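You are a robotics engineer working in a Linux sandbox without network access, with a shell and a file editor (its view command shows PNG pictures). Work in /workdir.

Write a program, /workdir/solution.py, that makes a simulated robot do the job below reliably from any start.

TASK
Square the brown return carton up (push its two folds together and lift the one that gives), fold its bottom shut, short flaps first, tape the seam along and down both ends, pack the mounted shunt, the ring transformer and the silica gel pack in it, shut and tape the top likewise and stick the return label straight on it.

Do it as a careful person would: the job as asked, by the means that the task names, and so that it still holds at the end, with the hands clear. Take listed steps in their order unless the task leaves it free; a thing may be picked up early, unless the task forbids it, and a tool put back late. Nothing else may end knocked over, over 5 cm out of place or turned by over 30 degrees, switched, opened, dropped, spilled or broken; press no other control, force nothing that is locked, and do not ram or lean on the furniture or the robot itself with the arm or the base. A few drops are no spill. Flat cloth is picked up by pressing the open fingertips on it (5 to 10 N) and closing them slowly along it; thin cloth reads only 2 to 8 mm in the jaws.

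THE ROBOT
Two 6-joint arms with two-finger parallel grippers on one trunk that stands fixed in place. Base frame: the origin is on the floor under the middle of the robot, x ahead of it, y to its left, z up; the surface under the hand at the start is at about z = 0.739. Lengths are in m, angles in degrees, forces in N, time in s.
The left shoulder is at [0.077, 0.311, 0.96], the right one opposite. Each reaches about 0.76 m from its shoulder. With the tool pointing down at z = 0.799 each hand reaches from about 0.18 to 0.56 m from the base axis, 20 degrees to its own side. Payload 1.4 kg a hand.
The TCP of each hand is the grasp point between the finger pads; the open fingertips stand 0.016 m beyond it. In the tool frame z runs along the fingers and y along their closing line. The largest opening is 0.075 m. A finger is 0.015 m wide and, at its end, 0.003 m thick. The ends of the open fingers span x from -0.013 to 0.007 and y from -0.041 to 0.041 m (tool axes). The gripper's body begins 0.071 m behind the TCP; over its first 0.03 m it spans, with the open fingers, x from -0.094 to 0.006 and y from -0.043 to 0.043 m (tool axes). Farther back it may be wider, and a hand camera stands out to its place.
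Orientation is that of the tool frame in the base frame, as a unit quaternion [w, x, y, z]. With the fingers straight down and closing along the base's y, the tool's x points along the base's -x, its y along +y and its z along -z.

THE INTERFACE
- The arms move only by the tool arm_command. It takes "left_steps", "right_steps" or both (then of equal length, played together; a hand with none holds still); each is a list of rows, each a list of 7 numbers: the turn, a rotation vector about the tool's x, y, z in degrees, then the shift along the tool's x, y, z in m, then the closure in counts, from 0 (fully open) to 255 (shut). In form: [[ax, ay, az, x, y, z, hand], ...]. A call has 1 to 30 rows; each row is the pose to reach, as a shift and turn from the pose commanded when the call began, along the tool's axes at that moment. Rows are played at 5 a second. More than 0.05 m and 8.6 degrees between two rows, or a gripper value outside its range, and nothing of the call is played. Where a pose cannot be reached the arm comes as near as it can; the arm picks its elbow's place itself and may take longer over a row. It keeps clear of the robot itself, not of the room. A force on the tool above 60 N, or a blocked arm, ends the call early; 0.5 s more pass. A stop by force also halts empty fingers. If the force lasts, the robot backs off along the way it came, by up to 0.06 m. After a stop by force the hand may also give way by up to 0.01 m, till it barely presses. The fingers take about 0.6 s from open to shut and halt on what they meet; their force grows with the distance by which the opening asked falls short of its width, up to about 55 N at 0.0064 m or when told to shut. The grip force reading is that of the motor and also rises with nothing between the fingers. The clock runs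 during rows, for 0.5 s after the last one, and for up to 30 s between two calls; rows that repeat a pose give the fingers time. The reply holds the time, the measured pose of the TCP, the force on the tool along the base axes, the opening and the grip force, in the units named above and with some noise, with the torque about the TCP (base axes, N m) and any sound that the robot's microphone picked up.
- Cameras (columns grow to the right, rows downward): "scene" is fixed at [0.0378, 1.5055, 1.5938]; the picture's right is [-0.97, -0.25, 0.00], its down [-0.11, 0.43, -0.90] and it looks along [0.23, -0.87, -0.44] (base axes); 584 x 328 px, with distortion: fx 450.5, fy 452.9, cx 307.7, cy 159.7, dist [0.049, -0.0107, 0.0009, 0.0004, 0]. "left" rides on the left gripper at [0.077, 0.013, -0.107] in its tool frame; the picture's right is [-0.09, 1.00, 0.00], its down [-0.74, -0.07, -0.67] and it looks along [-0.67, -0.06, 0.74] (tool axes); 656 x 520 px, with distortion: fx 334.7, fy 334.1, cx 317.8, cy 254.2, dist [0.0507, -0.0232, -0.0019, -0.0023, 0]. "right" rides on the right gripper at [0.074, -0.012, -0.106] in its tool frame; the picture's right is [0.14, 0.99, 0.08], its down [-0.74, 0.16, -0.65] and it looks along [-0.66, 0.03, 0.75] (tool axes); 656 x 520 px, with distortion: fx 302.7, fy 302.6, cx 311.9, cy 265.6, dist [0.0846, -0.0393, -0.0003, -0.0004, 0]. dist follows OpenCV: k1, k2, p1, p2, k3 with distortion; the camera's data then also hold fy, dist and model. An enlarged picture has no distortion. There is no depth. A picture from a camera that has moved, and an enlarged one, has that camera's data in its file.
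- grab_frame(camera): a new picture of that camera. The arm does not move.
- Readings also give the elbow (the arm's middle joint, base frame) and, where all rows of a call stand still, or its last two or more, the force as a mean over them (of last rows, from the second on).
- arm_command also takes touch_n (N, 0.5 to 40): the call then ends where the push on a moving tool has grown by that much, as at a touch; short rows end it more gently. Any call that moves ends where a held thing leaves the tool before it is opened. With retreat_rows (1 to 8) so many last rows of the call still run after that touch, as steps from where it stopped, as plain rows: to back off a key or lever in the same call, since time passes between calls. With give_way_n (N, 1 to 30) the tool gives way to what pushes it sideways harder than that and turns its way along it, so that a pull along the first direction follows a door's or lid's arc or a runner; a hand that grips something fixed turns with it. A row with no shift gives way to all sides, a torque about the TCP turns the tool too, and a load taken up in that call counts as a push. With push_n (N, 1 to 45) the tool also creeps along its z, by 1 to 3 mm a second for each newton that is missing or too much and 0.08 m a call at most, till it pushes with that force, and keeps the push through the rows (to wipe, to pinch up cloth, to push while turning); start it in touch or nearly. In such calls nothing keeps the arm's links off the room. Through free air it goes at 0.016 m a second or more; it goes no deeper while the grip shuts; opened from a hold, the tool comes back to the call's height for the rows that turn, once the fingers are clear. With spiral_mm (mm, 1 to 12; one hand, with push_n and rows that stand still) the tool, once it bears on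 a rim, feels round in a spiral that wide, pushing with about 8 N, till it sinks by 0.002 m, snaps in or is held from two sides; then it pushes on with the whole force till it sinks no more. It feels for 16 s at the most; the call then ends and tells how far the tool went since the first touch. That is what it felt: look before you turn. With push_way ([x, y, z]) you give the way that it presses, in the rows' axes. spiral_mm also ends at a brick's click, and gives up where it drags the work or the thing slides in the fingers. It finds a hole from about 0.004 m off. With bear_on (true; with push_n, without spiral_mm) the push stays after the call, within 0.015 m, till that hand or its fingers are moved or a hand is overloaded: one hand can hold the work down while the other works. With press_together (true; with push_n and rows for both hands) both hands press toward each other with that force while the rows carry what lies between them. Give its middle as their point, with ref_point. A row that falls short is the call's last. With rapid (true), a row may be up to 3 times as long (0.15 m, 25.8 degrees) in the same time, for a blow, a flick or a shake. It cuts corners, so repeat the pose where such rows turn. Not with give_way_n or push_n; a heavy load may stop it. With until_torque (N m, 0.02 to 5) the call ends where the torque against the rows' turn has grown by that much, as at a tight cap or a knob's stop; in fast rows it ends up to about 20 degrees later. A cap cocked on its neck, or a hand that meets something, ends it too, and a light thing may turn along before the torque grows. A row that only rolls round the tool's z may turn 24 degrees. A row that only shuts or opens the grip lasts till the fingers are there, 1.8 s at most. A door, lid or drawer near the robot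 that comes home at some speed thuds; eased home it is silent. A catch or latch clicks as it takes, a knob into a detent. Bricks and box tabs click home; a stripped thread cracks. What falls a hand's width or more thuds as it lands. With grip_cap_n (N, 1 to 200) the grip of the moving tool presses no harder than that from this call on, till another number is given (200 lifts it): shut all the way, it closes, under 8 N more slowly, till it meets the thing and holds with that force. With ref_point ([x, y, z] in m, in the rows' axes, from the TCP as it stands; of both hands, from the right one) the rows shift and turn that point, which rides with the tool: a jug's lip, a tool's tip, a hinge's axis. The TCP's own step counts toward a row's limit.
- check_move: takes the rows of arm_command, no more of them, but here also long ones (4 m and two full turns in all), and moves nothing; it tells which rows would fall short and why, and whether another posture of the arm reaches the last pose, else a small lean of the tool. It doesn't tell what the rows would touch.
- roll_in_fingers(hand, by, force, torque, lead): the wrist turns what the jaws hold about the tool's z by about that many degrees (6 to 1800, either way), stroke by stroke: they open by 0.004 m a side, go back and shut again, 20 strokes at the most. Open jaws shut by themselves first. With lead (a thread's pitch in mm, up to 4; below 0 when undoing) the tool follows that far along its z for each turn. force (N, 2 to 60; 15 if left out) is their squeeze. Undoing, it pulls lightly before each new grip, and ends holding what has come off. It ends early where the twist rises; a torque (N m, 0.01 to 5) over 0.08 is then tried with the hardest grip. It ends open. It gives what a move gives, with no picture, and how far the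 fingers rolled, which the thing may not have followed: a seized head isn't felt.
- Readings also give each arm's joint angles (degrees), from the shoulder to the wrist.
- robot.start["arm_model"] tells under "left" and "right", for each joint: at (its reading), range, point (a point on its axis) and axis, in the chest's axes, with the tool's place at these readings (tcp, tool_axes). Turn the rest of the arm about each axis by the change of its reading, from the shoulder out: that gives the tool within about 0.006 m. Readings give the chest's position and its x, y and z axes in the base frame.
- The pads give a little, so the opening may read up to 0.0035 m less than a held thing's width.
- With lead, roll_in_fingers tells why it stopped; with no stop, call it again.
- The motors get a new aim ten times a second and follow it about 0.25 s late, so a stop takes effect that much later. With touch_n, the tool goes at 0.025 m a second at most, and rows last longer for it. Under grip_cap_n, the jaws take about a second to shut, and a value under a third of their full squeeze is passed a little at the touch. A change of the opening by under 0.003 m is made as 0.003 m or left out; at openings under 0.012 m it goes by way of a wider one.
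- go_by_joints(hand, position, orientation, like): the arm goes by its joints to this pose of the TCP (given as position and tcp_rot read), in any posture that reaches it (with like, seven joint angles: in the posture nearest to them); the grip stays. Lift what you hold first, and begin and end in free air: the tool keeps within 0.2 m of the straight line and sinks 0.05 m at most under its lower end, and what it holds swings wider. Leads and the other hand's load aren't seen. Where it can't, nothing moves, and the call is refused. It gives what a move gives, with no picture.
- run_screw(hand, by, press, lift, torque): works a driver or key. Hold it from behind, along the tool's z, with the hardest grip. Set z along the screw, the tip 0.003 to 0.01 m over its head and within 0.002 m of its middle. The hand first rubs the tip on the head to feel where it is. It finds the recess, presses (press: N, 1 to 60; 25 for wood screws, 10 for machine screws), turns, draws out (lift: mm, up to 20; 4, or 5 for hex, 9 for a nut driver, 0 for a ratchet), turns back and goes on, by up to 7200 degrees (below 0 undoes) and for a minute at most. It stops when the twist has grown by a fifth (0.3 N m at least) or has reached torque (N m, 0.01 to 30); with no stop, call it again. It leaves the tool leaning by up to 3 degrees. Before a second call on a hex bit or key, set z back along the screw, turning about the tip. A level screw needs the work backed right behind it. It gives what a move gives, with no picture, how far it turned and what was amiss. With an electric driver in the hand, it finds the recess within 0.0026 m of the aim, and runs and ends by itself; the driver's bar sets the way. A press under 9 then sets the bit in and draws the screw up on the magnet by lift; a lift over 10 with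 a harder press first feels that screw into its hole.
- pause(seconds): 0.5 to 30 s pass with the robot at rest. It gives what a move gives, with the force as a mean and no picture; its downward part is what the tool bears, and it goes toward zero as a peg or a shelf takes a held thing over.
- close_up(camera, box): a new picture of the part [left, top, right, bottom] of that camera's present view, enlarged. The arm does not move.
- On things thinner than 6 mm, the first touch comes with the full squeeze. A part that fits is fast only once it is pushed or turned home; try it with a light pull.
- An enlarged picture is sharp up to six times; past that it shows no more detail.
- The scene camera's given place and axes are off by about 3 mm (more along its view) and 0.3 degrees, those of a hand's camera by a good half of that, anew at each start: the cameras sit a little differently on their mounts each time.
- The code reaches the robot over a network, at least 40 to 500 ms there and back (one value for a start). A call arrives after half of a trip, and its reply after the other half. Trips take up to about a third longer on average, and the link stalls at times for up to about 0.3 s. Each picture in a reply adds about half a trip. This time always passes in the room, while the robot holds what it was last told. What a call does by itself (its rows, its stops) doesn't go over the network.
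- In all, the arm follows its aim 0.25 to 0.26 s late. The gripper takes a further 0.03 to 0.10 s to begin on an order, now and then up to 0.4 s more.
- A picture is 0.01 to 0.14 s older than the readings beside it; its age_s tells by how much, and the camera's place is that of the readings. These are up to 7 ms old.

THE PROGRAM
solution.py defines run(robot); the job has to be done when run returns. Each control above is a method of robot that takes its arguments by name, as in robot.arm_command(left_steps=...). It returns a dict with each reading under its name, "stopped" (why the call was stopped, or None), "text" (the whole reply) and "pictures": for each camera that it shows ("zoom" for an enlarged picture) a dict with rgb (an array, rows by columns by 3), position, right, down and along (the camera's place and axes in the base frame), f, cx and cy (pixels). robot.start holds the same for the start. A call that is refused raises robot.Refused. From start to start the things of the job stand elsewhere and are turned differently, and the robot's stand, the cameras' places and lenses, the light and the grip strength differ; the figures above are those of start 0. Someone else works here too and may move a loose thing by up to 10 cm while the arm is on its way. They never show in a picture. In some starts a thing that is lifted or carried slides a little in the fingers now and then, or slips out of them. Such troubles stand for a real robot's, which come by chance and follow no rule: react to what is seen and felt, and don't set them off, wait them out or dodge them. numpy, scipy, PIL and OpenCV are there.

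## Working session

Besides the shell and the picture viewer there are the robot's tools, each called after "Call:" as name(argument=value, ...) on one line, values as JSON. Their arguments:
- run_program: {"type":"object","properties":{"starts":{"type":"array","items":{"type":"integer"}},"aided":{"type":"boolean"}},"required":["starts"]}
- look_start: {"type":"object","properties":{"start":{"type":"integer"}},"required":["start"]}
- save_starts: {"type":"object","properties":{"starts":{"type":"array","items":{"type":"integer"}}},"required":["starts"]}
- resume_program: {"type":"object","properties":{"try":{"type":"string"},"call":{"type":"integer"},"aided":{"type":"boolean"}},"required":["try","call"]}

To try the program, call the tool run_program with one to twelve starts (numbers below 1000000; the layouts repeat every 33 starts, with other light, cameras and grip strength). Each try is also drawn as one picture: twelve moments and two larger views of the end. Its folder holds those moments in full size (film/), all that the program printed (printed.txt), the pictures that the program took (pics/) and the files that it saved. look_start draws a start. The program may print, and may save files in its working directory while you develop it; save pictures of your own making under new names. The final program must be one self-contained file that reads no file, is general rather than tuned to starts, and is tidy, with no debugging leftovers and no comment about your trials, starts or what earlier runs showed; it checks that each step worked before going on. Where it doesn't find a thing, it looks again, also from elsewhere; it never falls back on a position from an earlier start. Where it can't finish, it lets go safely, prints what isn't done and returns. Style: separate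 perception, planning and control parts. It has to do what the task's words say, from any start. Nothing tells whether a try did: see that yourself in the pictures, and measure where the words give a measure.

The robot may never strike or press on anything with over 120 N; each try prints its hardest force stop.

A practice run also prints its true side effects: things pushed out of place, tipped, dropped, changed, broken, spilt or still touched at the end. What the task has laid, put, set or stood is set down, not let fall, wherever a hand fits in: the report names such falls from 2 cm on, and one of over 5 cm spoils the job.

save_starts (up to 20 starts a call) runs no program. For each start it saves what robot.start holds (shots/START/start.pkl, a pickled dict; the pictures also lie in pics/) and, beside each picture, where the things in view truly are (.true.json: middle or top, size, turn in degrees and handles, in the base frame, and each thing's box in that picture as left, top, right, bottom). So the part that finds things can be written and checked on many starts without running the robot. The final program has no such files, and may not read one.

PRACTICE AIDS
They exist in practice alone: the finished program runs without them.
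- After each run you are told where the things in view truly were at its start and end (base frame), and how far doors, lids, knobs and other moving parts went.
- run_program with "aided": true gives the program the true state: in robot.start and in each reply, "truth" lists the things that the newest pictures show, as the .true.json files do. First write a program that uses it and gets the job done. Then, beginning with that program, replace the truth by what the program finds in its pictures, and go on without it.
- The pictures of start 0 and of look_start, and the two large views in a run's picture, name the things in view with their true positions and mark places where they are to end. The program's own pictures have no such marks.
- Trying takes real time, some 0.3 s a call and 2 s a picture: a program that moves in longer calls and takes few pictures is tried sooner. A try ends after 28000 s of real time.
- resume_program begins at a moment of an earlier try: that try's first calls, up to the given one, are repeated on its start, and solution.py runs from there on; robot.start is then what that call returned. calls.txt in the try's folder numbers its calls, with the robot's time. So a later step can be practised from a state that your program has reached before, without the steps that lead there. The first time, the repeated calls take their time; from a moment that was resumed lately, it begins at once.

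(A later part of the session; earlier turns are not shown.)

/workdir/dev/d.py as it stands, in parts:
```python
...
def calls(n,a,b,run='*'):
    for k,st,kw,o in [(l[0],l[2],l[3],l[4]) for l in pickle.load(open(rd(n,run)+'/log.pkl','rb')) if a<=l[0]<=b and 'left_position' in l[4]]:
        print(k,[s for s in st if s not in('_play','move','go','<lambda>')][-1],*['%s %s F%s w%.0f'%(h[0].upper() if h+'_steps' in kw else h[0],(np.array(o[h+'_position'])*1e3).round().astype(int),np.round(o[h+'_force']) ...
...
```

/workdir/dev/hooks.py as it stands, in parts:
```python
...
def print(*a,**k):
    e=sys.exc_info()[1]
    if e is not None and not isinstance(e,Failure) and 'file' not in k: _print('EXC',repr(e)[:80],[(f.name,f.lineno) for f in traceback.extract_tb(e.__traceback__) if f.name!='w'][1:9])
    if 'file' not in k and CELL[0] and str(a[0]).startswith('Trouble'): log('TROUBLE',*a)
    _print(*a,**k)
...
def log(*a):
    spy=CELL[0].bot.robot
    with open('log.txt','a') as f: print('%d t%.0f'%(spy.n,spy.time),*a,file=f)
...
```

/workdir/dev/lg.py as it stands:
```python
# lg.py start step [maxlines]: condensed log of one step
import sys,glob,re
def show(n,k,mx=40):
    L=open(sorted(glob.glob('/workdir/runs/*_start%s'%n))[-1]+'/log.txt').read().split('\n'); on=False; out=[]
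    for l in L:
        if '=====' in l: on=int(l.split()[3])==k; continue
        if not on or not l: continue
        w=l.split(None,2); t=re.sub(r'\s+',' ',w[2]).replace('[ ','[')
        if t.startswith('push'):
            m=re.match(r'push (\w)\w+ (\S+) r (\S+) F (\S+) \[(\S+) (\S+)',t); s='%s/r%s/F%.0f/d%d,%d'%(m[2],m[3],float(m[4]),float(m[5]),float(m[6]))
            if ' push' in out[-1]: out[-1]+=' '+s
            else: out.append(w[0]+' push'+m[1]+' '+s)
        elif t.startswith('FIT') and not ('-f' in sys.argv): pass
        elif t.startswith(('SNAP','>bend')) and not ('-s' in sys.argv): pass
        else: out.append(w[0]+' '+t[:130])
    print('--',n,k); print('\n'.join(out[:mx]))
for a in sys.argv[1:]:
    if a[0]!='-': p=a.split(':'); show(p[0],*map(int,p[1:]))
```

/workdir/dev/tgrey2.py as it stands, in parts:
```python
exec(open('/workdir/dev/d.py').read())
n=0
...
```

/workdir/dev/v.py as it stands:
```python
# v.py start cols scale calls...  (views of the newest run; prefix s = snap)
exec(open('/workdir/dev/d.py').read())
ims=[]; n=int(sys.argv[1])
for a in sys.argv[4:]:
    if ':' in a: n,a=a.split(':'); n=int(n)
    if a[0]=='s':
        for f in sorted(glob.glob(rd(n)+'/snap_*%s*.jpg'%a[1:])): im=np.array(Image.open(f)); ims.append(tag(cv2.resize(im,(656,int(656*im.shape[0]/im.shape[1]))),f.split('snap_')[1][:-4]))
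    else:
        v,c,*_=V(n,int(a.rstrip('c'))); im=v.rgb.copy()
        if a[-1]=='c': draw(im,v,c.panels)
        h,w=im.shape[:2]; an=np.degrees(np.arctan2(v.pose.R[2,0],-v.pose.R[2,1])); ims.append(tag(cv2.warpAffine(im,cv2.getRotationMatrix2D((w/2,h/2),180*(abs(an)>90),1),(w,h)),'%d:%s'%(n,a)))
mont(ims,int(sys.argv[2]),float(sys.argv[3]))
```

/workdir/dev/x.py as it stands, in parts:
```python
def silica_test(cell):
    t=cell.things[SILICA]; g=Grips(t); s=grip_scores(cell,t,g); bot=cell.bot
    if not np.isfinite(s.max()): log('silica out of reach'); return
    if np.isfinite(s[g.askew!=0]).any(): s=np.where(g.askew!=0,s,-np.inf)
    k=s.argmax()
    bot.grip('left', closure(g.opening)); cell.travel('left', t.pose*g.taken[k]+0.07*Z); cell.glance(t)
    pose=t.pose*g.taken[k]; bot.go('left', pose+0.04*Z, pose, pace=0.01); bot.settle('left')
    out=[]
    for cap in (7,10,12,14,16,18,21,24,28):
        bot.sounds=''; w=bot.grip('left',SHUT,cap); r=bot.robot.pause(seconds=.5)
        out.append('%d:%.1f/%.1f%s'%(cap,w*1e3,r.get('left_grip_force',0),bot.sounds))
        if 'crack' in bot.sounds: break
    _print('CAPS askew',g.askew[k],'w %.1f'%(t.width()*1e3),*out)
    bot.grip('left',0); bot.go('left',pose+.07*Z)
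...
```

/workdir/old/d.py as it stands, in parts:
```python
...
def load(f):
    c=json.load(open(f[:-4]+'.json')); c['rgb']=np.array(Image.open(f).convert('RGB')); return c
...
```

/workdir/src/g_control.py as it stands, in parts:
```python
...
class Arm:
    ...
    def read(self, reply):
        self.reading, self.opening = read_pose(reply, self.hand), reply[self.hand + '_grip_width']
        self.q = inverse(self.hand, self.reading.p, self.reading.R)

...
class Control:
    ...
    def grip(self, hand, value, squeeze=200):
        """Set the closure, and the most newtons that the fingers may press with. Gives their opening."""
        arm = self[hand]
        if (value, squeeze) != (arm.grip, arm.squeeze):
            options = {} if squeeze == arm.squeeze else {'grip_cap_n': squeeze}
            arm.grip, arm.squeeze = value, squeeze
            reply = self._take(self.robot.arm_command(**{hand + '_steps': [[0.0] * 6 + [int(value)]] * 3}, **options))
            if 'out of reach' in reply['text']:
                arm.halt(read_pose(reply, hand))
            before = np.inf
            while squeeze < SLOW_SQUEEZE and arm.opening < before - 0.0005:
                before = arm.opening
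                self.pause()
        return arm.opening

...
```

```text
truly, at the start (base frame, m): brown return carton middle [0.468, 0.018, 0.74], turned -86.0 degrees; mounted shunt middle [0.517, 0.413, 0.753], turned 4.0 degrees; brown return carton inside top [0.419, 0.014, 0.817], turned -86.0 degrees; ring transformer middle [0.391, 0.266, 0.755], turned 68.0 degrees; silica gel pack middle [0.556, 0.188, 0.752], turned 111.0 degrees; return label middle [0.429, -0.516, 0.814], turned -130.0 degrees; brown return carton back bottom flap middle [0.384, -0.138, 0.749], turned to 0.0 degrees (shut 90.0, open 0.0); brown return carton left bottom flap middle [0.376, 0.047, 0.747], turned to 0.0 degrees (shut 90.0, open 0.0); brown return carton front bottom flap middle [0.375, 0.012, 0.74], turned to 0.0 degrees (shut 90.0, open 0.0); brown return carton left wall middle [0.466, 0.053, 0.747], turned to 2.0 degrees (shut 90.0, open 0.0); brown return carton back wall middle [0.478, -0.132, 0.749], turned to 178.0 degrees (shut 90.0, open 0.0); brown return carton left top flap middle [0.556, 0.059, 0.747], turned to 0.0 degrees (shut 90.0, open 0.0); red tape gun middle [0.396, -0.31, 0.768], turned -29.0 degrees; brown return carton front top flap middle [0.562, 0.024, 0.74], turned to 0.0 degrees (shut 90.0, open 0.0); brown return carton back top flap middle [0.572, -0.126, 0.749], turned to 0.0 degrees (shut 90.0, open 0.0)
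truly, at the end (base frame, m): brown return carton middle [0.481, 0.027, 0.796], turned -28.0 degrees; return label middle [0.438, -0.067, 0.854], turned -119.0 degrees; red tape gun middle [0.397, -0.294, 0.768], turned -47.0 degrees; label feeder middle [0.449, -0.532, 0.776], turned -131.0 degrees; brown return carton back wall middle [0.416, -0.112, 0.796], turned to 92.6 degrees (shut 90.0, open 0.0); brown return carton back top flap middle [0.433, -0.078, 0.851], turned to 90.3 degrees (shut 90.0, open 0.0); brown return carton right top flap middle [0.513, -0.078, 0.845], turned to 94.2 degrees (shut 90.0, open 0.0); brown return carton left top flap middle [0.384, -0.007, 0.844], turned to 95.9 degrees (shut 90.0, open 0.0); brown return carton back bottom flap middle [0.433, -0.078, 0.74], turned to 90.0 degrees (shut 90.0, open 0.0)
truly, parts that move: brown return carton back bottom flap turns from 90 (shut) to 0 (open) degrees: 0 at the start, -10.1 to 90.4 on the way, 90 at the end; brown return carton left bottom flap turns from 90 (shut) to 0 (open) degrees: 0 at the start, 0 to 169.1 on the way, 89.7 at the end; brown return carton front bottom flap turns from 90 (shut) to 0 (open) degrees: 0 at the start, -2.7 to 90.6 on the way, 90 at the end; brown return carton left wall turns from 90 (shut) to 0 (open) degrees: 2 at the start, 2 to 135 on the way, 87.4 at the end; brown return carton back wall turns from 90 (shut) to 0 (open) degrees: 178 at the start, 45 to 178 on the way, 92.6 at the end; brown return carton left top flap turns from 90 (shut) to 0 (open) degrees: 0 at the start, -3.9 to 161.2 on the way, 95.9 at the end; brown return carton front top flap turns from 90 (shut) to 0 (open) degrees: 0 at the start, -6.7 to 90.5 on the way, 90.4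 at the end; brown return carton back top flap turns from 90 (shut) to 0 (open) degrees: 0 at the start, -6.8 to 90.4 on the way, 90.3 at the end
The mounted shunt was set down in the carton, but is not seen clearly there.
DONE
real 3035 cpu 138

start 281: the program did not end by itself; ended at 159 s after 56 calls; force stops 0; side effects: none; picture: runs/086_start281/film.png
truly, at the start (base frame, m): brown return carton middle [0.493, 0.054, 0.749], turned -95.0 degrees; mounted shunt middle [0.606, 0.211, 0.763], turned 17.0 degrees; brown return carton inside top [0.443, 0.058, 0.826], turned -95.0 degrees; ring transformer middle [0.515, 0.306, 0.767], turned 81.0 degrees; silica gel pack middle [0.402, 0.252, 0.761], turned -6.0 degrees; return label middle [0.555, -0.468, 0.823], turned -95.0 degrees; brown return carton back bottom flap middle [0.387, -0.088, 0.758], turned to 0.0 degrees (shut 90.0, open 0.0); brown return carton right bottom flap middle [0.388, -0.123, 0.752], turned to -0.0 degrees (shut 90.0, open 0.0); brown return carton front bottom flap middle [0.399, 0.062, 0.749], turned to 0.0 degrees (shut 90.0, open 0.0); brown return carton left bottom flap middle [0.406, 0.096, 0.756], turned to 0.0 degrees (shut 90.0, open 0.0); brown return carton back wall middle [0.481, -0.096, 0.758], turned to 178.0 degrees (shut 90.0, open 0.0); brown return carton left wall middle [0.496, 0.089, 0.756], turned to 2.0 degrees (shut 90.0, open 0.0); brown return carton back top flap middle [0.574, -0.103, 0.758], turned to 0.0 degrees (shut 90.0, open 0.0); brown return carton left top flap middle [0.585, 0.081, 0.756], turned to 0.0 degrees (shut 90.0, open 0.0); brown return carton front top flap middle [0.586, 0.046, 0.749], turned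 to 0.0 degrees (shut 90.0, open 0.0); red tape gun middle [0.476, -0.328, 0.777], turned 18.0 degrees
truly, at the end (base frame, m): brown return carton middle [0.493, 0.054, 0.749], turned -95.0 degrees; mounted shunt middle [0.606, 0.211, 0.763], turned 17.0 degrees; brown return carton inside top [0.443, 0.058, 0.826], turned -95.0 degrees; ring transformer middle [0.515, 0.306, 0.767], turned 81.0 degrees; silica gel pack middle [0.402, 0.252, 0.761], turned -6.0 degrees; return label middle [0.555, -0.468, 0.823], turned -95.0 degrees; red tape gun middle [0.476, -0.328, 0.777], turned 18.0 degrees; brown return carton right bottom flap middle [0.388, -0.123, 0.752], turned to -0.0 degrees (shut 90.0, open 0.0); label feeder middle [0.581, -0.47, 0.785], turned -95.0 degrees; brown return carton left bottom flap middle [0.406, 0.096, 0.756], turned to 0.0 degrees (shut 90.0, open 0.0); brown return carton back bottom flap middle [0.387, -0.088, 0.758], turned to 0.0 degrees (shut 90.0, open 0.0); brown return carton right wall middle [0.478, -0.131, 0.752], turned to 2.0 degrees (shut 90.0, open 0.0); brown return carton front bottom flap middle [0.399, 0.062, 0.749], turned to 0.0 degrees (shut 90.0, open 0.0)
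truly, parts that move: brown return carton back bottom flap turns from 90 (shut) to 0 (open) degrees: 0 at the start, 0 to 0 on the way, 0 at the end; brown return carton right bottom flap turns from 90 (shut) to 0 (open) degrees: -0 at the start, -0 to -0 on the way, -0 at the end; brown return carton front bottom flap turns from 90 (shut) to 0 (open) degrees: 0 at the start, 0 to 0 on the way, 0 at the end; brown return carton left bottom flap turns from 90 (shut) to 0 (open) degrees: 0 at the start, 0 to 0 on the way, 0 at the end; brown return carton back wall turns from 90 (shut) to 0 (open) degrees: 178 at the start, 178 to 178 on the way, 178 at the end; brown return carton left wall turns from 90 (shut) to 0 (open) degrees: 2 at the start, 2 to 2 on the way, 2 at the end; brown return carton back top flap turns from 90 (shut) to 0 (open) degrees: 0 at the start, 0 to 0 on the way, 0 at the end; brown return carton left top flap turns from 90 (shut) to 0 (open) degrees: 0 at the start, 0 to 0 on the way, 0 at the end

start 282: the program ran to its end; ended at 1946 s after 781 calls; force stops 0; side effects: none; picture: runs/086_start282/film.png
truly, at the start (base frame, m): brown return carton middle [0.471, 0.084, 0.734], turned -111.0 degrees; mounted shunt middle [0.455, 0.487, 0.747], turned 83.0 degrees; brown return carton inside top [0.424, 0.101, 0.811], turned -111.0 degrees; ring transformer middle [0.531, 0.319, 0.751], turned 161.0 degrees; silica gel pack middle [0.337, 0.325, 0.747], turned -4.0 degrees; return label middle [0.483, -0.44, 0.808], turned -100.0 degrees; brown return carton back bottom flap middle [0.33, -0.023, 0.743], turned to 0.0 degrees (shut 90.0, open 0.0); brown return carton right bottom flap middle [0.321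, -0.057, 0.737], turned to -0.0 degrees (shut 90.0, open 0.0); brown return carton back wall middle [0.418, -0.056, 0.743], turned to 178.0 degrees (shut 90.0, open 0.0); brown return carton left bottom flap middle [0.399, 0.149, 0.741], turned to 0.0 degrees (shut 90.0, open 0.0); brown return carton front bottom flap middle [0.383, 0.117, 0.734], turned to 0.0 degrees (shut 90.0, open 0.0); brown return carton back top flap middle [0.506, -0.089, 0.743], turned to 0.0 degrees (shut 90.0, open 0.0); brown return carton left wall middle [0.483, 0.117, 0.741], turned to 2.0 degrees (shut 90.0, open 0.0); brown return carton front top flap middle [0.559, 0.051, 0.734], turned to 0.0 degrees (shut 90.0, open 0.0); brown return carton left top flap middle [0.567, 0.085, 0.741], turned to 0.0 degrees (shut 90.0, open 0.0); red tape gun middle [0.525, -0.285, 0.761], turned 13.0 degrees
truly, at the end (base frame, m): brown return carton middle [0.499, 0.03, 0.79], turned -28.0 degrees; return label middle [0.454, -0.065, 0.847], turned -120.0 degrees; label feeder middle [0.509, -0.444, 0.77], turned -100.0 degrees; brown return carton back wall middle [0.432, -0.108, 0.79], turned to 92.5 degrees (shut 90.0, open 0.0); brown return carton back top flap middle [0.45, -0.075, 0.845], turned to 90.3 degrees (shut 90.0, open 0.0); red tape gun middle [0.527, -0.283, 0.761], turned 13.0 degrees; brown return carton left top flap middle [0.401, -0.003, 0.841], turned to 91.1 degrees (shut 90.0, open 0.0); brown return carton right top flap middle [0.53, -0.075, 0.839], turned to 93.3 degrees (shut 90.0, open 0.0)
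truly, parts that move: brown return carton back bottom flap turns from 90 (shut) to 0 (open) degrees: 0 at the start, -5.2 to 90.4 on the way, 90 at the end; brown return carton right bottom flap turns from 90 (shut) to 0 (open) degrees: -0 at the start, -0 to 153.8 on the way, 89.7 at the end; brown return carton back wall turns from 90 (shut) to 0 (open) degrees: 178 at the start, 45 to 178 on the way, 92.5 at the end; brown return carton left bottom flap turns from 90 (shut) to 0 (open) degrees: 0 at the start, 0 to 160.3 on the way, 89.7 at the end; brown return carton front bottom flap turns from 90 (shut) to 0 (open) degrees: 0 at the start, -2.7 to 90.5 on the way, 90 at the end; brown return carton back top flap turns from 90 (shut) to 0 (open) degrees: 0 at the start, -6.7 to 90.4 on the way, 90.3 at the end; brown return carton left wall turns from 90 (shut) to 0 (open) degrees: 2 at the start, 2 to 135 on the way, 87.5 at the end; brown return carton front top flap turns from 90 (shut) to 0 (open) degrees: 0 at the start, -6 to 90.4 on the way, 90.3 at the end
DONE
real 3042 cpu 125

start 283: the program ran to its end; ended at 2265 s after 858 calls; force stops 0; side effects: ret gel broken; picture: runs/086_start283/film.png
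truly, at the start (base frame, m): brown return carton middle [0.384, 0.079, 0.745], turned -81.0 degrees; mounted shunt middle [0.636, 0.345, 0.759], turned -130.0 degrees; brown return carton inside top [0.335, 0.071, 0.822], turned -81.0 degrees; ring transformer middle [0.263, 0.411, 0.762], turned 2.0 degrees; silica gel pack middle [0.333, 0.31, 0.757], turned 47.0 degrees; return label middle [0.468, -0.492, 0.819], turned -81.0 degrees; label feeder middle [0.493, -0.488, 0.781], turned -81.0 degrees; brown return carton left wall middle [0.379, 0.113, 0.752], turned to 2.0 degrees (shut 90.0, open 0.0); brown return carton left bottom flap middle [0.29, 0.1, 0.752], turned to 0.0 degrees (shut 90.0, open 0.0); brown return carton left top flap middle [0.467, 0.127, 0.752], turned to 0.0 degrees (shut 90.0, open 0.0); brown return carton front bottom flap middle [0.291, 0.065, 0.745], turned to 0.0 degrees (shut 90.0, open 0.0); red tape gun middle [0.469, -0.251, 0.773], turned 23.0 degrees; brown return carton front top flap middle [0.477, 0.093, 0.745], turned to 0.0 degrees (shut 90.0, open 0.0); brown return carton right bottom flap middle [0.323, -0.118, 0.748], turned to -0.0 degrees (shut 90.0, open 0.0); brown return carton back bottom flap middle [0.314, -0.084, 0.755], turned to 0.0 degrees (shut 90.0, open 0.0); brown return carton right wall middle [0.412, -0.105, 0.748], turned to 2.0 degrees (shut 90.0, open 0.0)
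truly, at the end (base frame, m): brown return carton middle [0.415, -0.04, 0.801], turned 148.0 degrees; return label middle [0.438, -0.001, 0.859], turned 58.0 degrees; label feeder middle [0.493, -0.488, 0.781], turned -81.0 degrees; red tape gun middle [0.469, -0.248, 0.773], turned 23.0 degrees; brown return carton right top flap middle [0.391, 0.068, 0.853], turned to 90.0 degrees (shut 90.0, open 0.0); brown return carton right wall middle [0.358, 0.087, 0.801], turned to 87.4 degrees (shut 90.0, open 0.0); brown return carton back top flap middle [0.471, 0.062, 0.857], turned to 90.3 degrees (shut 90.0, open 0.0); brown return carton back wall middle [0.491, 0.094, 0.801], turned to 92.6 degrees (shut 90.0, open 0.0); brown return carton right bottom flap middle [0.391, 0.068, 0.749], turned to 89.7 degrees (shut 90.0, open 0.0); brown return carton front top flap middle [0.435, -0.007, 0.857], turned to 90.3 degrees (shut 90.0, open 0.0)
truly, parts that move: brown return carton left wall turns from 90 (shut) to 0 (open) degrees: 2 at the start, 2 to 135 on the way, 87.4 at the end; brown return carton left bottom flap turns from 90 (shut) to 0 (open) degrees: 0 at the start, 0 to 159.8 on the way, 89.7 at the end; brown return carton left top flap turns from 90 (shut) to 0 (open) degrees: 0 at the start, -4.2 to 154.4 on the way, 93.2 at the end; brown return carton front bottom flap turns from 90 (shut) to 0 (open) degrees: 0 at the start, -2.8 to 90.4 on the way, 90 at the end; brown return carton front top flap turns from 90 (shut) to 0 (open) degrees: 0 at the start, -7.7 to 90.4 on the way, 90.3 at the end; brown return carton right bottom flap turns from 90 (shut) to 0 (open) degrees: -0 at the start, -0.4 to 151.5 on the way, 89.7 at the end; brown return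 carton back bottom flap turns from 90 (shut) to 0 (open) degrees: 0 at the start, -4.3 to 90.4 on the way, 90 at the end; brown return carton right wall turns from 90 (shut) to 0 (open) degrees: 2 at the start, 2 to 135 on the way, 87.4 at the end
The silica gel pack was set down in the carton, but is not seen clearly there.
DONE
real 3319 cpu 139

start 284: the program ran to its end; ended at 2285 s after 944 calls; force stops 0; side effects: none; picture: runs/086_start284/film.png
truly, at the start (base frame, m): brown return carton middle [0.414, 0.092, 0.748], turned -3.0 degrees; mounted shunt middle [0.296, 0.326, 0.76], turned 106.0 degrees; brown return carton inside top [0.411, 0.043, 0.824], turned -3.0 degrees; ring transformer middle [0.443, 0.341, 0.765], turned 140.0 degrees; silica gel pack middle [0.393, 0.477, 0.759], turned -63.0 degrees; return label middle [0.677, -0.362, 0.821], turned -66.0 degrees; brown return carton left bottom flap middle [0.374, 0.004, 0.754], turned to 0.0 degrees (shut 90.0, open 0.0); brown return carton left top flap middle [0.384, 0.184, 0.754], turned to 0.0 degrees (shut 90.0, open 0.0); brown return carton front top flap middle [0.419, 0.186, 0.748], turned to 0.0 degrees (shut 90.0, open 0.0); brown return carton front bottom flap middle [0.408, -0.002, 0.748], turned to 0.0 degrees (shut 90.0, open 0.0); brown return carton left wall middle [0.379, 0.094, 0.754], turned to 2.0 degrees (shut 90.0, open 0.0); brown return carton back top flap middle [0.569, 0.177, 0.757], turned to 0.0 degrees (shut 90.0, open 0.0); brown return carton back bottom flap middle [0.558, -0.01, 0.757], turned to 0.0 degrees (shut 90.0, open 0.0); red tape gun middle [0.539, -0.181, 0.775], turned 9.0 degrees; brown return carton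 right top flap middle [0.604, 0.171, 0.75], turned to -0.0 degrees (shut 90.0, open 0.0); brown return carton back wall middle [0.563, 0.084, 0.757], turned to 178.0 degrees (shut 90.0, open 0.0)
truly, at the end (base frame, m): brown return carton middle [0.42, -0.022, 0.803], turned 149.0 degrees; brown return carton inside top [0.46, 0.043, 0.754], turned 149.0 degrees; return label middle [0.447, 0.014, 0.861], turned 58.0 degrees; brown return carton right top flap middle [0.395, 0.084, 0.852], turned to 94.4 degrees (shut 90.0, open 0.0); brown return carton right wall middle [0.362, 0.103, 0.803], turned to 88.1 degrees (shut 90.0, open 0.0); brown return carton back top flap middle [0.476, 0.079, 0.859], turned to 90.3 degrees (shut 90.0, open 0.0); brown return carton back wall middle [0.495, 0.112, 0.803], turned to 91.9 degrees (shut 90.0, open 0.0); brown return carton front top flap middle [0.44, 0.01, 0.859], turned to 90.2 degrees (shut 90.0, open 0.0); red tape gun middle [0.544, -0.18, 0.775], turned 9.0 degrees
truly, parts that move: brown return carton left bottom flap turns from 90 (shut) to 0 (open) degrees: 0 at the start, 0 to 161 on the way, 89.7 at the end; brown return carton left top flap turns from 90 (shut) to 0 (open) degrees: 0 at the start, -3.7 to 139.4 on the way, 90 at the end; brown return carton front top flap turns from 90 (shut) to 0 (open) degrees: 0 at the start, -7.3 to 90.4 on the way, 90.2 at the end; brown return carton front bottom flap turns from 90 (shut) to 0 (open) degrees: 0 at the start, -2.6 to 90.5 on the way, 90 at the end; brown return carton left wall turns from 90 (shut) to 0 (open) degrees: 2 at the start, 2 to 135 on the way, 88.1 at the end; brown return carton back top flap turns from 90 (shut) to 0 (open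) degrees: 0 at the start, -7.8 to 90.4 on the way, 90.3 at the end; brown return carton back bottom flap turns from 90 (shut) to 0 (open) degrees: 0 at the start, -5.1 to 90.4 on the way, 90 at the end; brown return carton right top flap turns from 90 (shut) to 0 (open) degrees: -0 at the start, -0 to 158.5 on the way, 94.4 at the end
Trouble while trying to tape the bottom: a move was stopped: stopped in row 6 (right hand): the held thing left the tool; the commanded pose is now the measured one.
Trouble while trying to tape the top: the tape does not cover the seam.
DONE
real 3345 cpu 151

start 290: the program ran to its end; ended at 1984 s after 867 calls; force stops 0; side effects: none; picture: runs/086_start290/film.png
truly, at the start (base frame, m): brown return carton middle [0.465, 0.173, 0.732], turned -104.0 degrees; mounted shunt middle [0.493, 0.56, 0.745], turned -152.0 degrees; brown return carton inside top [0.417, 0.185, 0.809], turned -104.0 degrees; ring transformer middle [0.456, 0.351, 0.75], turned 176.0 degrees; silica gel pack middle [0.65, 0.322, 0.744], turned 1.0 degrees; return label middle [0.511, -0.42, 0.806], turned -72.0 degrees; brown return carton left bottom flap middle [0.386, 0.229, 0.739], turned to 0.0 degrees (shut 90.0, open 0.0); brown return carton back bottom flap middle [0.337, 0.051, 0.741], turned to 0.0 degrees (shut 90.0, open 0.0); brown return carton front bottom flap middle [0.374, 0.196, 0.732], turned to 0.0 degrees (shut 90.0, open 0.0); brown return carton back wall middle [0.428, 0.028, 0.741], turned to 178.0 degrees (shut 90.0, open 0.0); brown return carton left wall middle [0.474, 0.207, 0.739], turned to 2.0 degrees (shut 90.0, open 0.0); brown return carton back top flap middle [0.519, 0.005, 0.741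], turned to 0.0 degrees (shut 90.0, open 0.0); brown return carton left top flap middle [0.561, 0.185, 0.739], turned to 0.0 degrees (shut 90.0, open 0.0); brown return carton front top flap middle [0.556, 0.15, 0.732], turned to 0.0 degrees (shut 90.0, open 0.0); red tape gun middle [0.552, -0.241, 0.759], turned -5.0 degrees
truly, at the end (base frame, m): brown return carton middle [0.362, 0.238, 0.788], turned -91.0 degrees; return label middle [0.511, -0.42, 0.806], turned -72.0 degrees; brown return carton left top flap middle [0.288, 0.31, 0.837], turned to 94.4 degrees (shut 90.0, open 0.0); leaflet middle [0.86, 0.084, 0.863], turned -90.0 degrees; brown return carton back top flap middle [0.239, 0.234, 0.866], turned to 53.2 degrees (shut 90.0, open 0.0); brown return carton front top flap middle [0.332, 0.239, 0.867], turned to 52.4 degrees (shut 90.0, open 0.0); brown return carton left wall middle [0.287, 0.348, 0.788], turned to 87.6 degrees (shut 90.0, open 0.0); brown return carton right top flap middle [0.282, 0.163, 0.838], turned to 92.0 degrees (shut 90.0, open 0.0); brown return carton back wall middle [0.208, 0.235, 0.788], turned to 92.4 degrees (shut 90.0, open 0.0); brown return carton right wall middle [0.283, 0.125, 0.788], turned to 87.6 degrees (shut 90.0, open 0.0)
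truly, parts that move: brown return carton left bottom flap turns from 90 (shut) to 0 (open) degrees: 0 at the start, 0 to 150.8 on the way, 89.7 at the end; brown return carton back bottom flap turns from 90 (shut) to 0 (open) degrees: 0 at the start, -5.4 to 90.4 on the way, 90 at the end; brown return carton front bottom flap turns from 90 (shut) to 0 (open) degrees: 0 at the start, -3 to 90.4 on the way, 90 at the end; brown return carton back wall turns from 90 (shut) to 0 (open) degrees: 178 at the start, 45 to 178 on the way, 92.4 at the end; brown return carton left wall turns from 90 (shut) to 0 (open) degrees: 2 at the start, 2 to 135 on the way, 87.6 at the end; brown return carton back top flap turns from 90 (shut) to 0 (open) degrees: 0 at the start, -8 to 90.4 on the way, 53.2 at the end; brown return carton left top flap turns from 90 (shut) to 0 (open) degrees: 0 at the start, -3.1 to 159.2 on the way, 94.4 at the end; brown return carton front top flap turns from 90 (shut) to 0 (open) degrees: 0 at the start, -5.9 to 90.4 on the way, 52.4 at the end
Trouble while trying to pack the silica gel pack: a move was stopped: stopped in row 8 (left hand): the held thing left the tool; the commanded pose is now the measured one.
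Trouble while trying to tape the top: the carton was not found.
Trouble while trying to tape the top: the carton was not found.
Trouble while trying to tape the top: the carton was not found.
Trouble while trying to tape the top: the left camera cannot get a view.
Trouble while trying to tape the top: the left camera cannot get a view.
Trouble while trying to tape the top: the left camera cannot get a view.
Trouble while trying to tape the top: the left camera cannot get a view.
Trouble while trying to tape the top: the left camera cannot get a view.
FAILED 11 tape the top
real 3112 cpu 139
```

```bash
cd /workdir
cd runs/086_start281; tail -12 log.txt | cut -c1-160; cat printed.txt | tail -5; tail -3 calls.txt; ls | tr '\n' ' '; cd ../..; python3 dev/lg.py 283:8:30 | cut -c1-150; python3 dev/lg.py 290:11:60 | grep -v " roll " | cut -c1-150
```

```text
0 t0 ===== 0 find the things
8 t19 FLAT ERR [ 1 17 -7] r [-0.1 -0.   0.7] op 0.0 fl [0 0 0 0 0 0 0 0]
44 t119 CAL 14 ERR [19  0 -6] r [-0.1 -0.  -0. ] op 0.0 fl [0 0 0 0 0 0 0 0]
56 t158 DESK [ 0.309 -0.033  0.741] -4.49999999999549 0.6025 leaflet [ 0.792 -0.043  0.741]
54 151.9 s arm_command
55 152.4 s grab_frame
56 158.3 s arm_command
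calls.txt film film.png log.txt pics printed.txt solution.py view_0008.pkl view_0010.pkl view_0012.pkl view_0014.pkl view_0016.pkl view_0019.pkl view_0021.pkl view_0023.pkl view_0025.pkl view_0029.pkl view_0031.pkl view_0033.pkl view_0035.pkl view_0038.pkl view_0040.pkl view_0042.pkl view_0044.pkl view_0046.pkl view_0049.pkl view_0053.pkl view_0055.pkl -- 283 8
495 >pick silica gel pack
498 GLANCE silica gel pack [498] [0.328 0.317] -132 m 0.92 v 1.00 s 0.95 ERR [-2. 4.] -0.6
502 GRIP left 0.0484
503 NOTE heard crack
503 GRIP left 0.0422
504 WEIGHT 0.5 left 2
504 PACK [-15. -7.332 2.617] z [-0.087 0.104 -0.991] tilt 6 beside 1 gaps [57. 29. 19. 17. 10. 2. 1.] m 29
508 >set_down silica gel pack
516 CARTON [0.427 0.03 0.8 ] yaw 54 up 1 op 88 fl [90 90 90 90 0 0 0 0]
519 FIND silica gel pack [519] None
521 FIND silica gel pack [521] None
523 FIND silica gel pack [523] None
-- 290 11
737 >pick tape gun
740 GLANCE tape gun [740] [0.343 -0.302] -180 m 0.96 v 0.72 s 1.00 ERR [-4. -2.] 0.4
743 GRIP right 0.0219
745 >hold_shut
745 PLAN hold the flaps down [50. 39. inf] []
762 NOTE heard rip
774 PAIR plan_steady [28. 34. 12.] [14. 19. inf]
782 NOTE heard snap
784 >steady
811 HELD cut tape gun [68. 1. 15.]
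813 PARK tape gun [0.354 -0.301] 180
813 >put tape gun
816 >set_down tape gun
832 FAIL see_carton the carton was not found
832 TROUBLE Trouble while trying to tape the top: the carton was not found.
832 >let_go
845 FAIL see_carton the carton was not found
845 TROUBLE Trouble while trying to tape the top: the carton was not found.
845 >let_go
861 FAIL see_carton the carton was not found
861 TROUBLE Trouble while trying to tape the top: the carton was not found.
861 >let_go
862 FAIL see_carton the left camera cannot get a view
862 TROUBLE Trouble while trying to tape the top: the left camera cannot get a view.
862 >let_go
863 FAIL see_carton the left camera cannot get a view
863 TROUBLE Trouble while trying to tape the top: the left camera cannot get a view.
863 >let_go
864 FAIL see_carton the left camera cannot get a view
864 TROUBLE Trouble while trying to tape the top: the left camera cannot get a view.
864 >let_go
```

```bash
cd /workdir && free -m; dmesg 2>/dev/null | grep -i "killed\|oom" | tail -3 | cut -c1-220; python3 - <<'E'
exec(open('/workdir/dev/d.py').read())
for d in sorted(glob.glob('runs/08[346]_*')):
    try: L=pickle.load(open(d+'/log.pkl','rb'))
    except Exception: continue
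    out=[];on=0
    for l in L:
        if l[3].get('grip_cap_n')==7: on=1; out.append('|')
        if on and 'left_position' in l[4]:
            out.append('%s%.1f/%.1f'%('>'*(l[3].get('grip_cap_n')==12),l[4]['left_grip_width']*1e3,l[4]['left_grip_force']))
            if 'weigh' in l[2] or 'let_go' in l[2] or 'go' in l[2]: on=0
    print(d[5:].replace('_start','/'),*out)
E
```

```text
               total        used        free      shared  buff/cache   available
Mem:            3984         413        3103          13         737        3570
Swap:              0           0           0
083/161 | 49.0/4.5 49.0/4.8 49.0/4.8
083/164 | 55.4/7.3 55.0/7.4 55.0/6.8
083/166 | 58.0/4.9 58.0/5.0 36.6/0.1 | 49.5/7.9 49.5/8.1 49.5/8.0
083/170
083/173
083/176
083/186 | 57.6/4.5 57.6/5.2 53.6/9.6
083/191 | 49.6/6.8 49.6/6.8 49.6/6.9
083/193 | 48.6/8.7 48.6/8.9 48.6/9.1
083/218 | 54.0/6.0 54.0/5.7 54.0/4.9
083/237 | 52.4/8.7 52.4/8.1 52.4/8.6
083/253 | 54.3/8.6 54.3/7.8 54.3/8.5
084/264 | 51.0/8.2 51.0/8.0 51.0/7.7
084/265 | 54.0/7.1 54.0/7.3 51.2/7.7 | 49.3/8.0 49.3/7.8 49.3/7.8 | 49.3/7.8 49.3/7.7 49.3/7.7
084/266 | 53.9/7.9 53.9/8.3 53.9/8.2
084/267 | 48.7/10.1 48.7/10.6 48.7/10.0
084/268 | 61.7/8.7 61.7/8.6 61.7/8.8
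084/269 | 49.7/8.6 49.7/9.2 49.7/9.4
084/270 | 52.5/9.0 52.5/8.9 52.5/9.6
084/271 | 52.9/5.7 52.9/6.2 52.9/5.4
084/272 | 63.4/6.9 63.4/6.9 63.4/6.7
084/273 | 62.6/7.8 62.6/8.1 36.9/0.1 | 63.9/4.7 63.9/4.3 60.8/8.4 | 54.2/6.2 54.2/6.2 54.2/6.1 | 53.6/5.2 53.6/4.8 53.6/5.2
084/274 | 53.2/6.8 53.2/6.5 53.2/7.4 | 53.2/7.2 53.2/7.4 53.2/7.3
084/285
086/275 | 47.4/5.7 47.4/5.7 >46.2/10.3 46.2/10.5
086/276 | 51.1/6.6 51.1/6.6 >50.8/8.5 50.8/9.2 | 51.1/6.4 51.1/6.8 >50.8/12.9 50.8/12.9
086/277 | 48.4/6.0 48.4/6.5 >48.3/9.8 48.3/10.0 | 48.4/6.2 48.4/6.5 >48.3/10.0 48.3/10.1
086/278 | 49.9/11.1 49.9/11.2 >49.9/11.0 49.9/10.6
086/279 | 48.4/8.2 48.4/7.9 >48.4/7.9 48.4/7.7 | 48.8/7.4 48.8/7.8 >48.8/7.7 48.8/7.7
086/280 | 51.4/9.1 51.4/9.4 >51.4/9.4 51.4/9.4
086/282 | 52.2/6.8 52.2/6.5 >51.8/8.8 51.8/9.5
086/283 | 48.4/5.2 48.4/5.8 >42.2/9.3 41.8/7.9
086/284 | 55.3/6.9 55.3/6.8 >54.9/14.1 54.9/13.6
086/285 | 55.0/5.3 55.0/5.4 >53.3/9.9 53.3/10.2 | 53.3/9.7 53.3/10.4 >53.3/9.9 53.3/9.5
086/290 | 49.7/9.2 49.7/9.3 >49.7/8.7 30.0/0.1 | 49.7/9.3 49.7/9.0 >49.7/9.7 49.7/8.8 | 50.0/6.9 50.0/6.6 >49.7/9.9 49.7/9.5
```

```bash
cd /workdir && python3 dev/lg.py 290:11:70 | sed -n 5,58p | cut -c1-100; grep -n "^class Taping" -A150 src/j_*.py | cut -d- -f2- | cut -c1-121
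```

```text
745 >hold_shut
745 PLAN hold the flaps down [50. 39. inf] []
759 roll (-0.143, -0.046, 0) [-151. -7. -37.] [-0.8 0.5 -5.2]
760 roll (-0.125, -0.046, 0) [-118. -5. -36.] [2.9 0.3 -6.8]
761 roll (-0.125, -0.046, 0) [-121. -5. -38.] [2.9 1.7 -8.5]
762 NOTE heard rip
762 roll (-0.125, -0.046, 0) [-120. -5. -38.] [4.3 1.7 -8.7]
765 roll (-0.125, -0.014, 0) [-116. 4. -15.] [7.1 1.4 0.6]
766 roll (-0.126, -0.014, 0) [-124. 2. -14.] [0.5 -0.2 -0.7]
767 roll (-0.132, 0.018, 0) [-130. 1. 19.] [-0.2 -0.5 -0.5]
770 roll (-0.1, 0.016, 0) [-118. -2. 19.] [3. 1.2 0.9]
771 roll (-0.1, 0.011, 0) [-119. 8. 7.] [3.4 2. 0.2]
772 roll (-0.1, 0.011, 0) [-118. 11. 5.] [3.9 2.3 0.5]
773 roll (-0.1, 0.011, 0) [-119. 13. 2.] [4. 2.3 -0.1]
774 roll (-0.04, 0.011, 0) [-107. 24. -15.] [8.6 3.9 2.6]
774 PAIR plan_steady [28. 34. 12.] [14. 19. inf]
781 roll (0.06, 0.011, 20) [67. 32. -41.] [0.7 -1. -5.4]
782 NOTE heard snap
784 roll (0.096, 0.011, 20) [96. 33. -41.] [0.8 -1.1 -4.2]
784 >steady
791 roll (0.096, 0.012, 20) [87. 13. -24.] [0.4 -2.6 0.7]
792 roll (0.11, 0.022, 48) [105. 3. 22.] [0.3 -0.6 0.6]
793 roll (0.136, 0.018, 48) [126. 3. 22.] [1.9 0.7 0.4]
796 roll (0.132, -0.016, 48) [127. -1. -9.] [1.6 -0.9 -1.8]
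797 roll (0.125, -0.016, 48) [89. 15. -17.] [-1. -0.1 0.3]
798 roll (0.125, -0.016, 48) [86. 23. -22.] [0.6 1.5 1.9]
799 roll (0.125, -0.016, 48) [75. 30. -17.] [0.2 0.1 1.9]
802 roll (0.125, -0.046, 48) [57. 24. -42.] [0.2 -0.3 -0. ]
804 roll (0.125, -0.046, 41) [47. 24. -43.] [-0.5 0. 0.2]
805 roll (0.125, -0.046, 36) [43. 19. -39.] [-2.3 -1.7 -1.4]
806 roll (0.125, -0.046, 31) [35. 13. -36.] [-0.6 -0.4 -0.8]
807 roll (0.125, -0.046, 26) [30. 3. -32.] [-2.1 -2. -3. ]
808 roll (0.125, -0.046, 21) [24. -6. -29.] [-1.6 -1.7 -2.8]
809 roll (0.125, -0.046, 36) [122. -35. -33.] [0.2 -2.4 -4.8]
810 roll (0.15, -0.05, 40) [149. -36. -36.] [0.9 -1. -4.4]
811 HELD cut tape gun [68. 1. 15.]
813 PARK tape gun [0.354 -0.301] 180
813 >put tape gun
816 >set_down tape gun
832 FAIL see_carton the carton was not found
832 TROUBLE Trouble while trying to tape the top: the carton was not found.
832 >let_go
845 FAIL see_carton the carton was not found
845 TROUBLE Trouble while trying to tape the top: the carton was not found.
845 >let_go
861 FAIL see_carton the carton was not found
861 TROUBLE Trouble while trying to tape the top: the carton was not found.
861 >let_go
862 FAIL see_carton the left camera cannot get a view
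862 TROUBLE Trouble while trying to tape the top: the left camera cannot get a view.
862 >let_go
863 FAIL see_carton the left camera cannot get a view
863 TROUBLE Trouble while trying to tape the top: the left camera cannot get a view.
863 >let_go
262:class Taping:
    """Guides the gun's roller in the seam's frame, while the left hand holds against its push."""

    def __init__(self, cell, gun):
        self.cell, self.bot, self.gun = cell, cell.bot, gun
        self.seam, self.offset, self.force = seam_of(cell.carton), np.zeros(3), 0.0

    def roller(self):
        return self.seam.local(self.bot['right'].pose(self.bot['right'].point))

    def roll(self, x, z, tilt, way=np.zeros(3), tries=3):
        """Go to a place, pressing one way; with more than one try, correct what is left across that way."""
        left, free = self.bot['left'], way == 0
        force = self.force * self.seam.R @ way
        for _ in range(tries):
            ways = {'right': [Step(self.seam * (gun_at(x, z, tilt) + self.offset * free) * self.gun.grip, force=force)]}
            if norm((left.force + force)[:2]) > 0.1:
                ways['left'] = [Step(left.goal, force=left.force * Z - force * [1, 1, 0])]
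            self.bot.move(ways, pace=0.005)
            error = ([x, 0, z] - self.roller()) * free
            if norm(error) < 0.004 or tries == 1:
                break
            self.offset = np.clip(self.offset + 0.7 * error, -0.02, 0.02)
        check_hold(self.cell, self.gun)

    def press(self, x, z, tilt, way):
        """Press harder and harder till the tape is heard to come off the roll."""
        for self.force in (5.0, 6.5, 8.0):
            self.roll(x, z, tilt, way, 1)
            if 'rip' in self.bot.sounds:
                break
        self.force += 1

    def round_edge(self, *places):
        """The roller eases off and goes round an edge in the air."""
        self.roll(*places[0], tries=1)
        self.offset = np.zeros(3)
        for place in places[1:]:
            self.roll(*place, tries=3 if place is places[-1] else 1)
        self.bot.sounds = ''

    def up_the_wall(self):
        """Where the roller meets the wall also shows how far the carton slid as its flaps were pressed down."""
        self.cell.travel('right', self.seam * gun_at(-.165, -.05, 0) * self.gun.grip)
        self.roll(-.143, -TAPE_DOWN, 0)
        self.bot.sounds, self.force = '', 5.0
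        self.roll(-.125, -TAPE_DOWN, 0, X, 1)
        slid = Pose(np.clip(self.roller()[0] + 0.122, -0.025, 0.015) * self.seam.R[:, 0])
        self.seam, self.cell.carton = slid * self.seam, self.cell.carton.moved(slid)
        self.press(-.125, -TAPE_DOWN, 0, X)
        self.roll(-.125, -.014, 0, X)
        if 'rip' not in self.bot.sounds:
            raise Failure('no tape comes off the roll')
        self.round_edge((-.126, -.014, 0), (-.132, .018, 0), (-.1, .016, 0))
        self.press(-.1, .011, 0, -Z)
        self.roll(-.04, .011, 0, -Z, 1)

    def along_the_seam(self):
        """The height at which the roller bears also shows how far the gun has slid in the fingers."""
        self.roll(.06, .011, 20, -Z)
        self.roll(.096, .011, 20, -Z)
        self.seam += np.clip(self.roller()[2] - 0.0125, -0.015, 0.015) * Z

    def down_the_wall(self):
        self.round_edge((.096, .012, 20), (.11, .022, FAR_TILT), (.136, .018, FAR_TILT), (.132, -.016, FAR_TILT))
        self.press(.125, -.016, FAR_TILT, -X)
        self.roll(.125, -TAPE_DOWN, FAR_TILT, -X)

    def cut(self):
        self.bot.sounds = ''
        for tilt in (41, 36, 31, 26, 21):
            self.roll(.125, -TAPE_DOWN, tilt, -X, 1)
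            if 'snap' in self.bot.sounds:
                break
        self.roll(.125, -TAPE_DOWN, 36, tries=1)
        self.roll(.15, -.05, 40, tries=1)


def lift_off(cell, hand, shift):
    cell.bot.go(hand, Step(cell.bot[hand].goal, force=0 * Z), cell.bot[hand].goal + shift)


def steady(cell, pose, force=13.0):
    """The left fingertip holds the carton down."""
    cell.travel('left', pose + 0.04 * Z)
    cell.bot.go('left', pose + 0.005 * Z)
    cell.bot.settle('left')
    cell.bot.go('left', Step(pose, force=-3 * Z), Step(pose, force=-force * Z))


def is_taped(cell):
    """Tell whether the flaps are shut and no bare stretch shows along the seam or down its ends."""
    views = cell.see_carton()
    seam, along = seam_of(cell.carton), np.linspace(-1, 1, 12)
    stretches = [('right', vectors(0.1 * along, 0, 0.001), Z)]
    stretches += [(hand, vectors(s * (LENGTH / 2 + CARD), 0, 0.018 * along - 0.032), [s, 0, 0.6])
                  for hand, s in SIDE.items()]
    for hand, points, way in stretches:
        share = taped_share(views, cell.carton, seam(points), seam.R[:, 1])
        for _ in range(2):
            if share is None or share < 0.7:
                views.append(cell.watch(hand, seam(points[-1]), 0.27, seam.R @ way))
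                share = taped_share(views, cell.carton, seam(points), seam.R[:, 1])
        if share is not None and share < 0.7:
            return False
    return cell.carton.upper_flaps().min() > 75


def tape_seam(cell):
    if cell.carton.upper_flaps().min() > 75 and is_taped(cell):
        return
    bot, gun = cell.bot, cell.things[GUN]
    grips = Grips(gun)
    fetch(cell, gun, grips, taping_scores(grips))
    cell.rest('right')
    hold_shut(cell)
    taping = Taping(cell, gun)
    taping.up_the_wall()
    steadying = plan_steady(cell, taping.seam, gun.grip, 13.0)
    lift_off(cell, 'left', taping.seam.R @ [0.04, 0, 0.04])
    bot.grip('left', SHUT)
    cell.rest('left')
    taping.along_the_seam()
    steady(cell, steadying)
    taping.down_the_wall()
    taping.cut()
    lift_off(cell, 'left', 0.04 * Z)
    cell.rest('left')
    put(cell, gun, plan_putting(cell, gun))
    if not is_taped(cell):
        raise Failure('the tape does not cover the seam')
```

```bash
cd /workdir && ls runs/086_start290/ | grep -E "view_0(7[3-9]|8)|snap" | sed 's/view_0//;s/.pkl//' | tr '\n' ' '; python3 - <<'E'
exec(open('/workdir/dev/d.py').read())
calls(290,741,774,'086')
E
python3 dev/v.py 290 4 0.5 740c 755c s08 811c 822c 824c 827c 830c 2>&1 | tail -1
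```

```text
snap_0378_down_the_wall.jpg snap_0803_down_the_wall.jpg 734 736 740 749 755 811 822 824 826 828 830 832 835 837 839 841 843 845 848 851 853 856 858 861 741 pick l [ 420  203 1022] F[5 3 0] w0 R [ 398 -279  762] F[0 0 2] w58 
742 settle l [ 420  203 1022] F[4 2 1] w0 R [ 399 -279  764] F[-5  0  0] w58 
743 grip l [ 420  203 1022] F[5 1 0] w0 R [ 399 -279  764] F[-5  0  1] w22 
744 pick l [ 420  203 1022] F[4 2 0] w0 R [ 400 -279  830] F[ 1  0 -7] w22 
745 follow l [ 420  203 1022] F[5 2 0] w0 R [ 286 -385 1033] F[ 3 -1 -4] w22 
746 grip L [ 420  203 1023] F[4 1 0] w60 r [ 285 -385 1033] F[ 2 -1 -4] w22 
747 follow L [418 -18 932] F[-5  5 -2] w60 r [ 285 -385 1033] F[ 3  0 -4] w22 
748 follow L [419 -18 932] F[-4  5 -2] w60 r [ 285 -385 1033] F[ 2 -1 -3] w22 
750 settle L [419 -18 932] F[-4  5 -2] w60 r [ 285 -385 1033] F[ 2 -2 -4] w22 
751 settle L [420 -19 932] F[-4  4 -1] w60 r [ 285 -385 1033] F[ 3 -2 -3] w22 
752 hold_shut L [415 -16 884] F[0 1 7] w60 r [ 285 -385 1033] F[ 2 -1 -5] w22 
753 hold_shut L [415 -16 862] F[-1  2 18] w59 r [ 285 -385 1032] F[ 3 -1 -4] w22 
754 hold_shut L [414 -16 861] F[-1  3 21] w59 r [ 285 -385 1032] F[ 4 -3 -4] w22 
756 follow l [414 -16 861] F[-2  4 21] w59 R [ 630 -132 1009] F[-2  0 -1] w22 
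757 roll l [414 -16 861] F[-2  3 21] w59 R [ 614 -123 1010] F[ 7  0 -3] w22 
758 roll l [414 -16 861] F[-3  2 21] w59 R [ 607 -124 1010] F[ 8  0 -2] w22 
759 roll l [414 -16 861] F[-2  3 20] w59 R [ 607 -125 1010] F[ 4 -1  3] w22 
760 roll L [417 -15 861] F[-6  5 21] w59 R [ 584 -114 1009] F[ 8 -1  0] w22 
761 roll l [417 -15 861] F[-6  4 20] w59 R [ 583 -114 1007] F[ 8 -2  6] w22 
762 roll L [417 -16 861] F[-8  6 21] w59 R [ 583 -114 1007] F[ 6 -2  5] w22 rip
763 roll L [418 -15 862] F[-9  6 20] w59 R [ 579 -116 1011] F[ 7 -2 -7] w22 
764 roll l [418 -15 862] F[-9  6 19] w59 R [ 582 -113 1023] F[ 7 -3 -8] w22 
765 roll l [418 -15 862] F[-8  6 19] w59 R [ 584 -112 1030] F[ 6 -4 -6] w22 
766 roll L [414 -16 861] F[-2  3 21] w59 R [ 584 -114 1032] F[ 7 -1 -5] w22 
767 roll l [414 -16 861] F[-2  3 20] w59 R [ 595 -117 1064] F[-8  0 -5] w22 
768 roll l [414 -16 861] F[-2  3 21] w59 R [ 579 -107 1069] F[ 9  0 -3] w22 
769 roll l [414 -16 861] F[-1  3 20] w59 R [ 569 -105 1070] F[ 9 -1 -4] w22 
770 roll l [414 -16 861] F[-2  3 20] w59 R [ 564 -106 1067] F[ 8 -1 -3] w22 
771 roll l [414 -16 861] F[-2  2 20] w59 R [ 564 -109 1056] F[ 3 -1 -5] w22 
772 roll l [414 -16 861] F[-2  3 21] w59 R [ 563 -109 1053] F[ 5 -2 -4] w22 
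773 roll l [414 -16 861] F[-2  3 20] w59 R [ 563 -110 1050] F[ 4  0 -3] w22 
774 roll l [414 -16 861] F[-1  2 20] w59 R [ 533 -100 1035] F[13 -3 -4] w22 
IndexError: list index out of range
```

```bash
cd /workdir && k=$(grep -h "HELD cut" runs/086_start290/log.txt | head -1 | cut -d' ' -f1); python3 dev/v.py 290 4 0.5 740c ${k}c 811c s0378 s0803 822c 824c 832c
```

```text
(no output)
```

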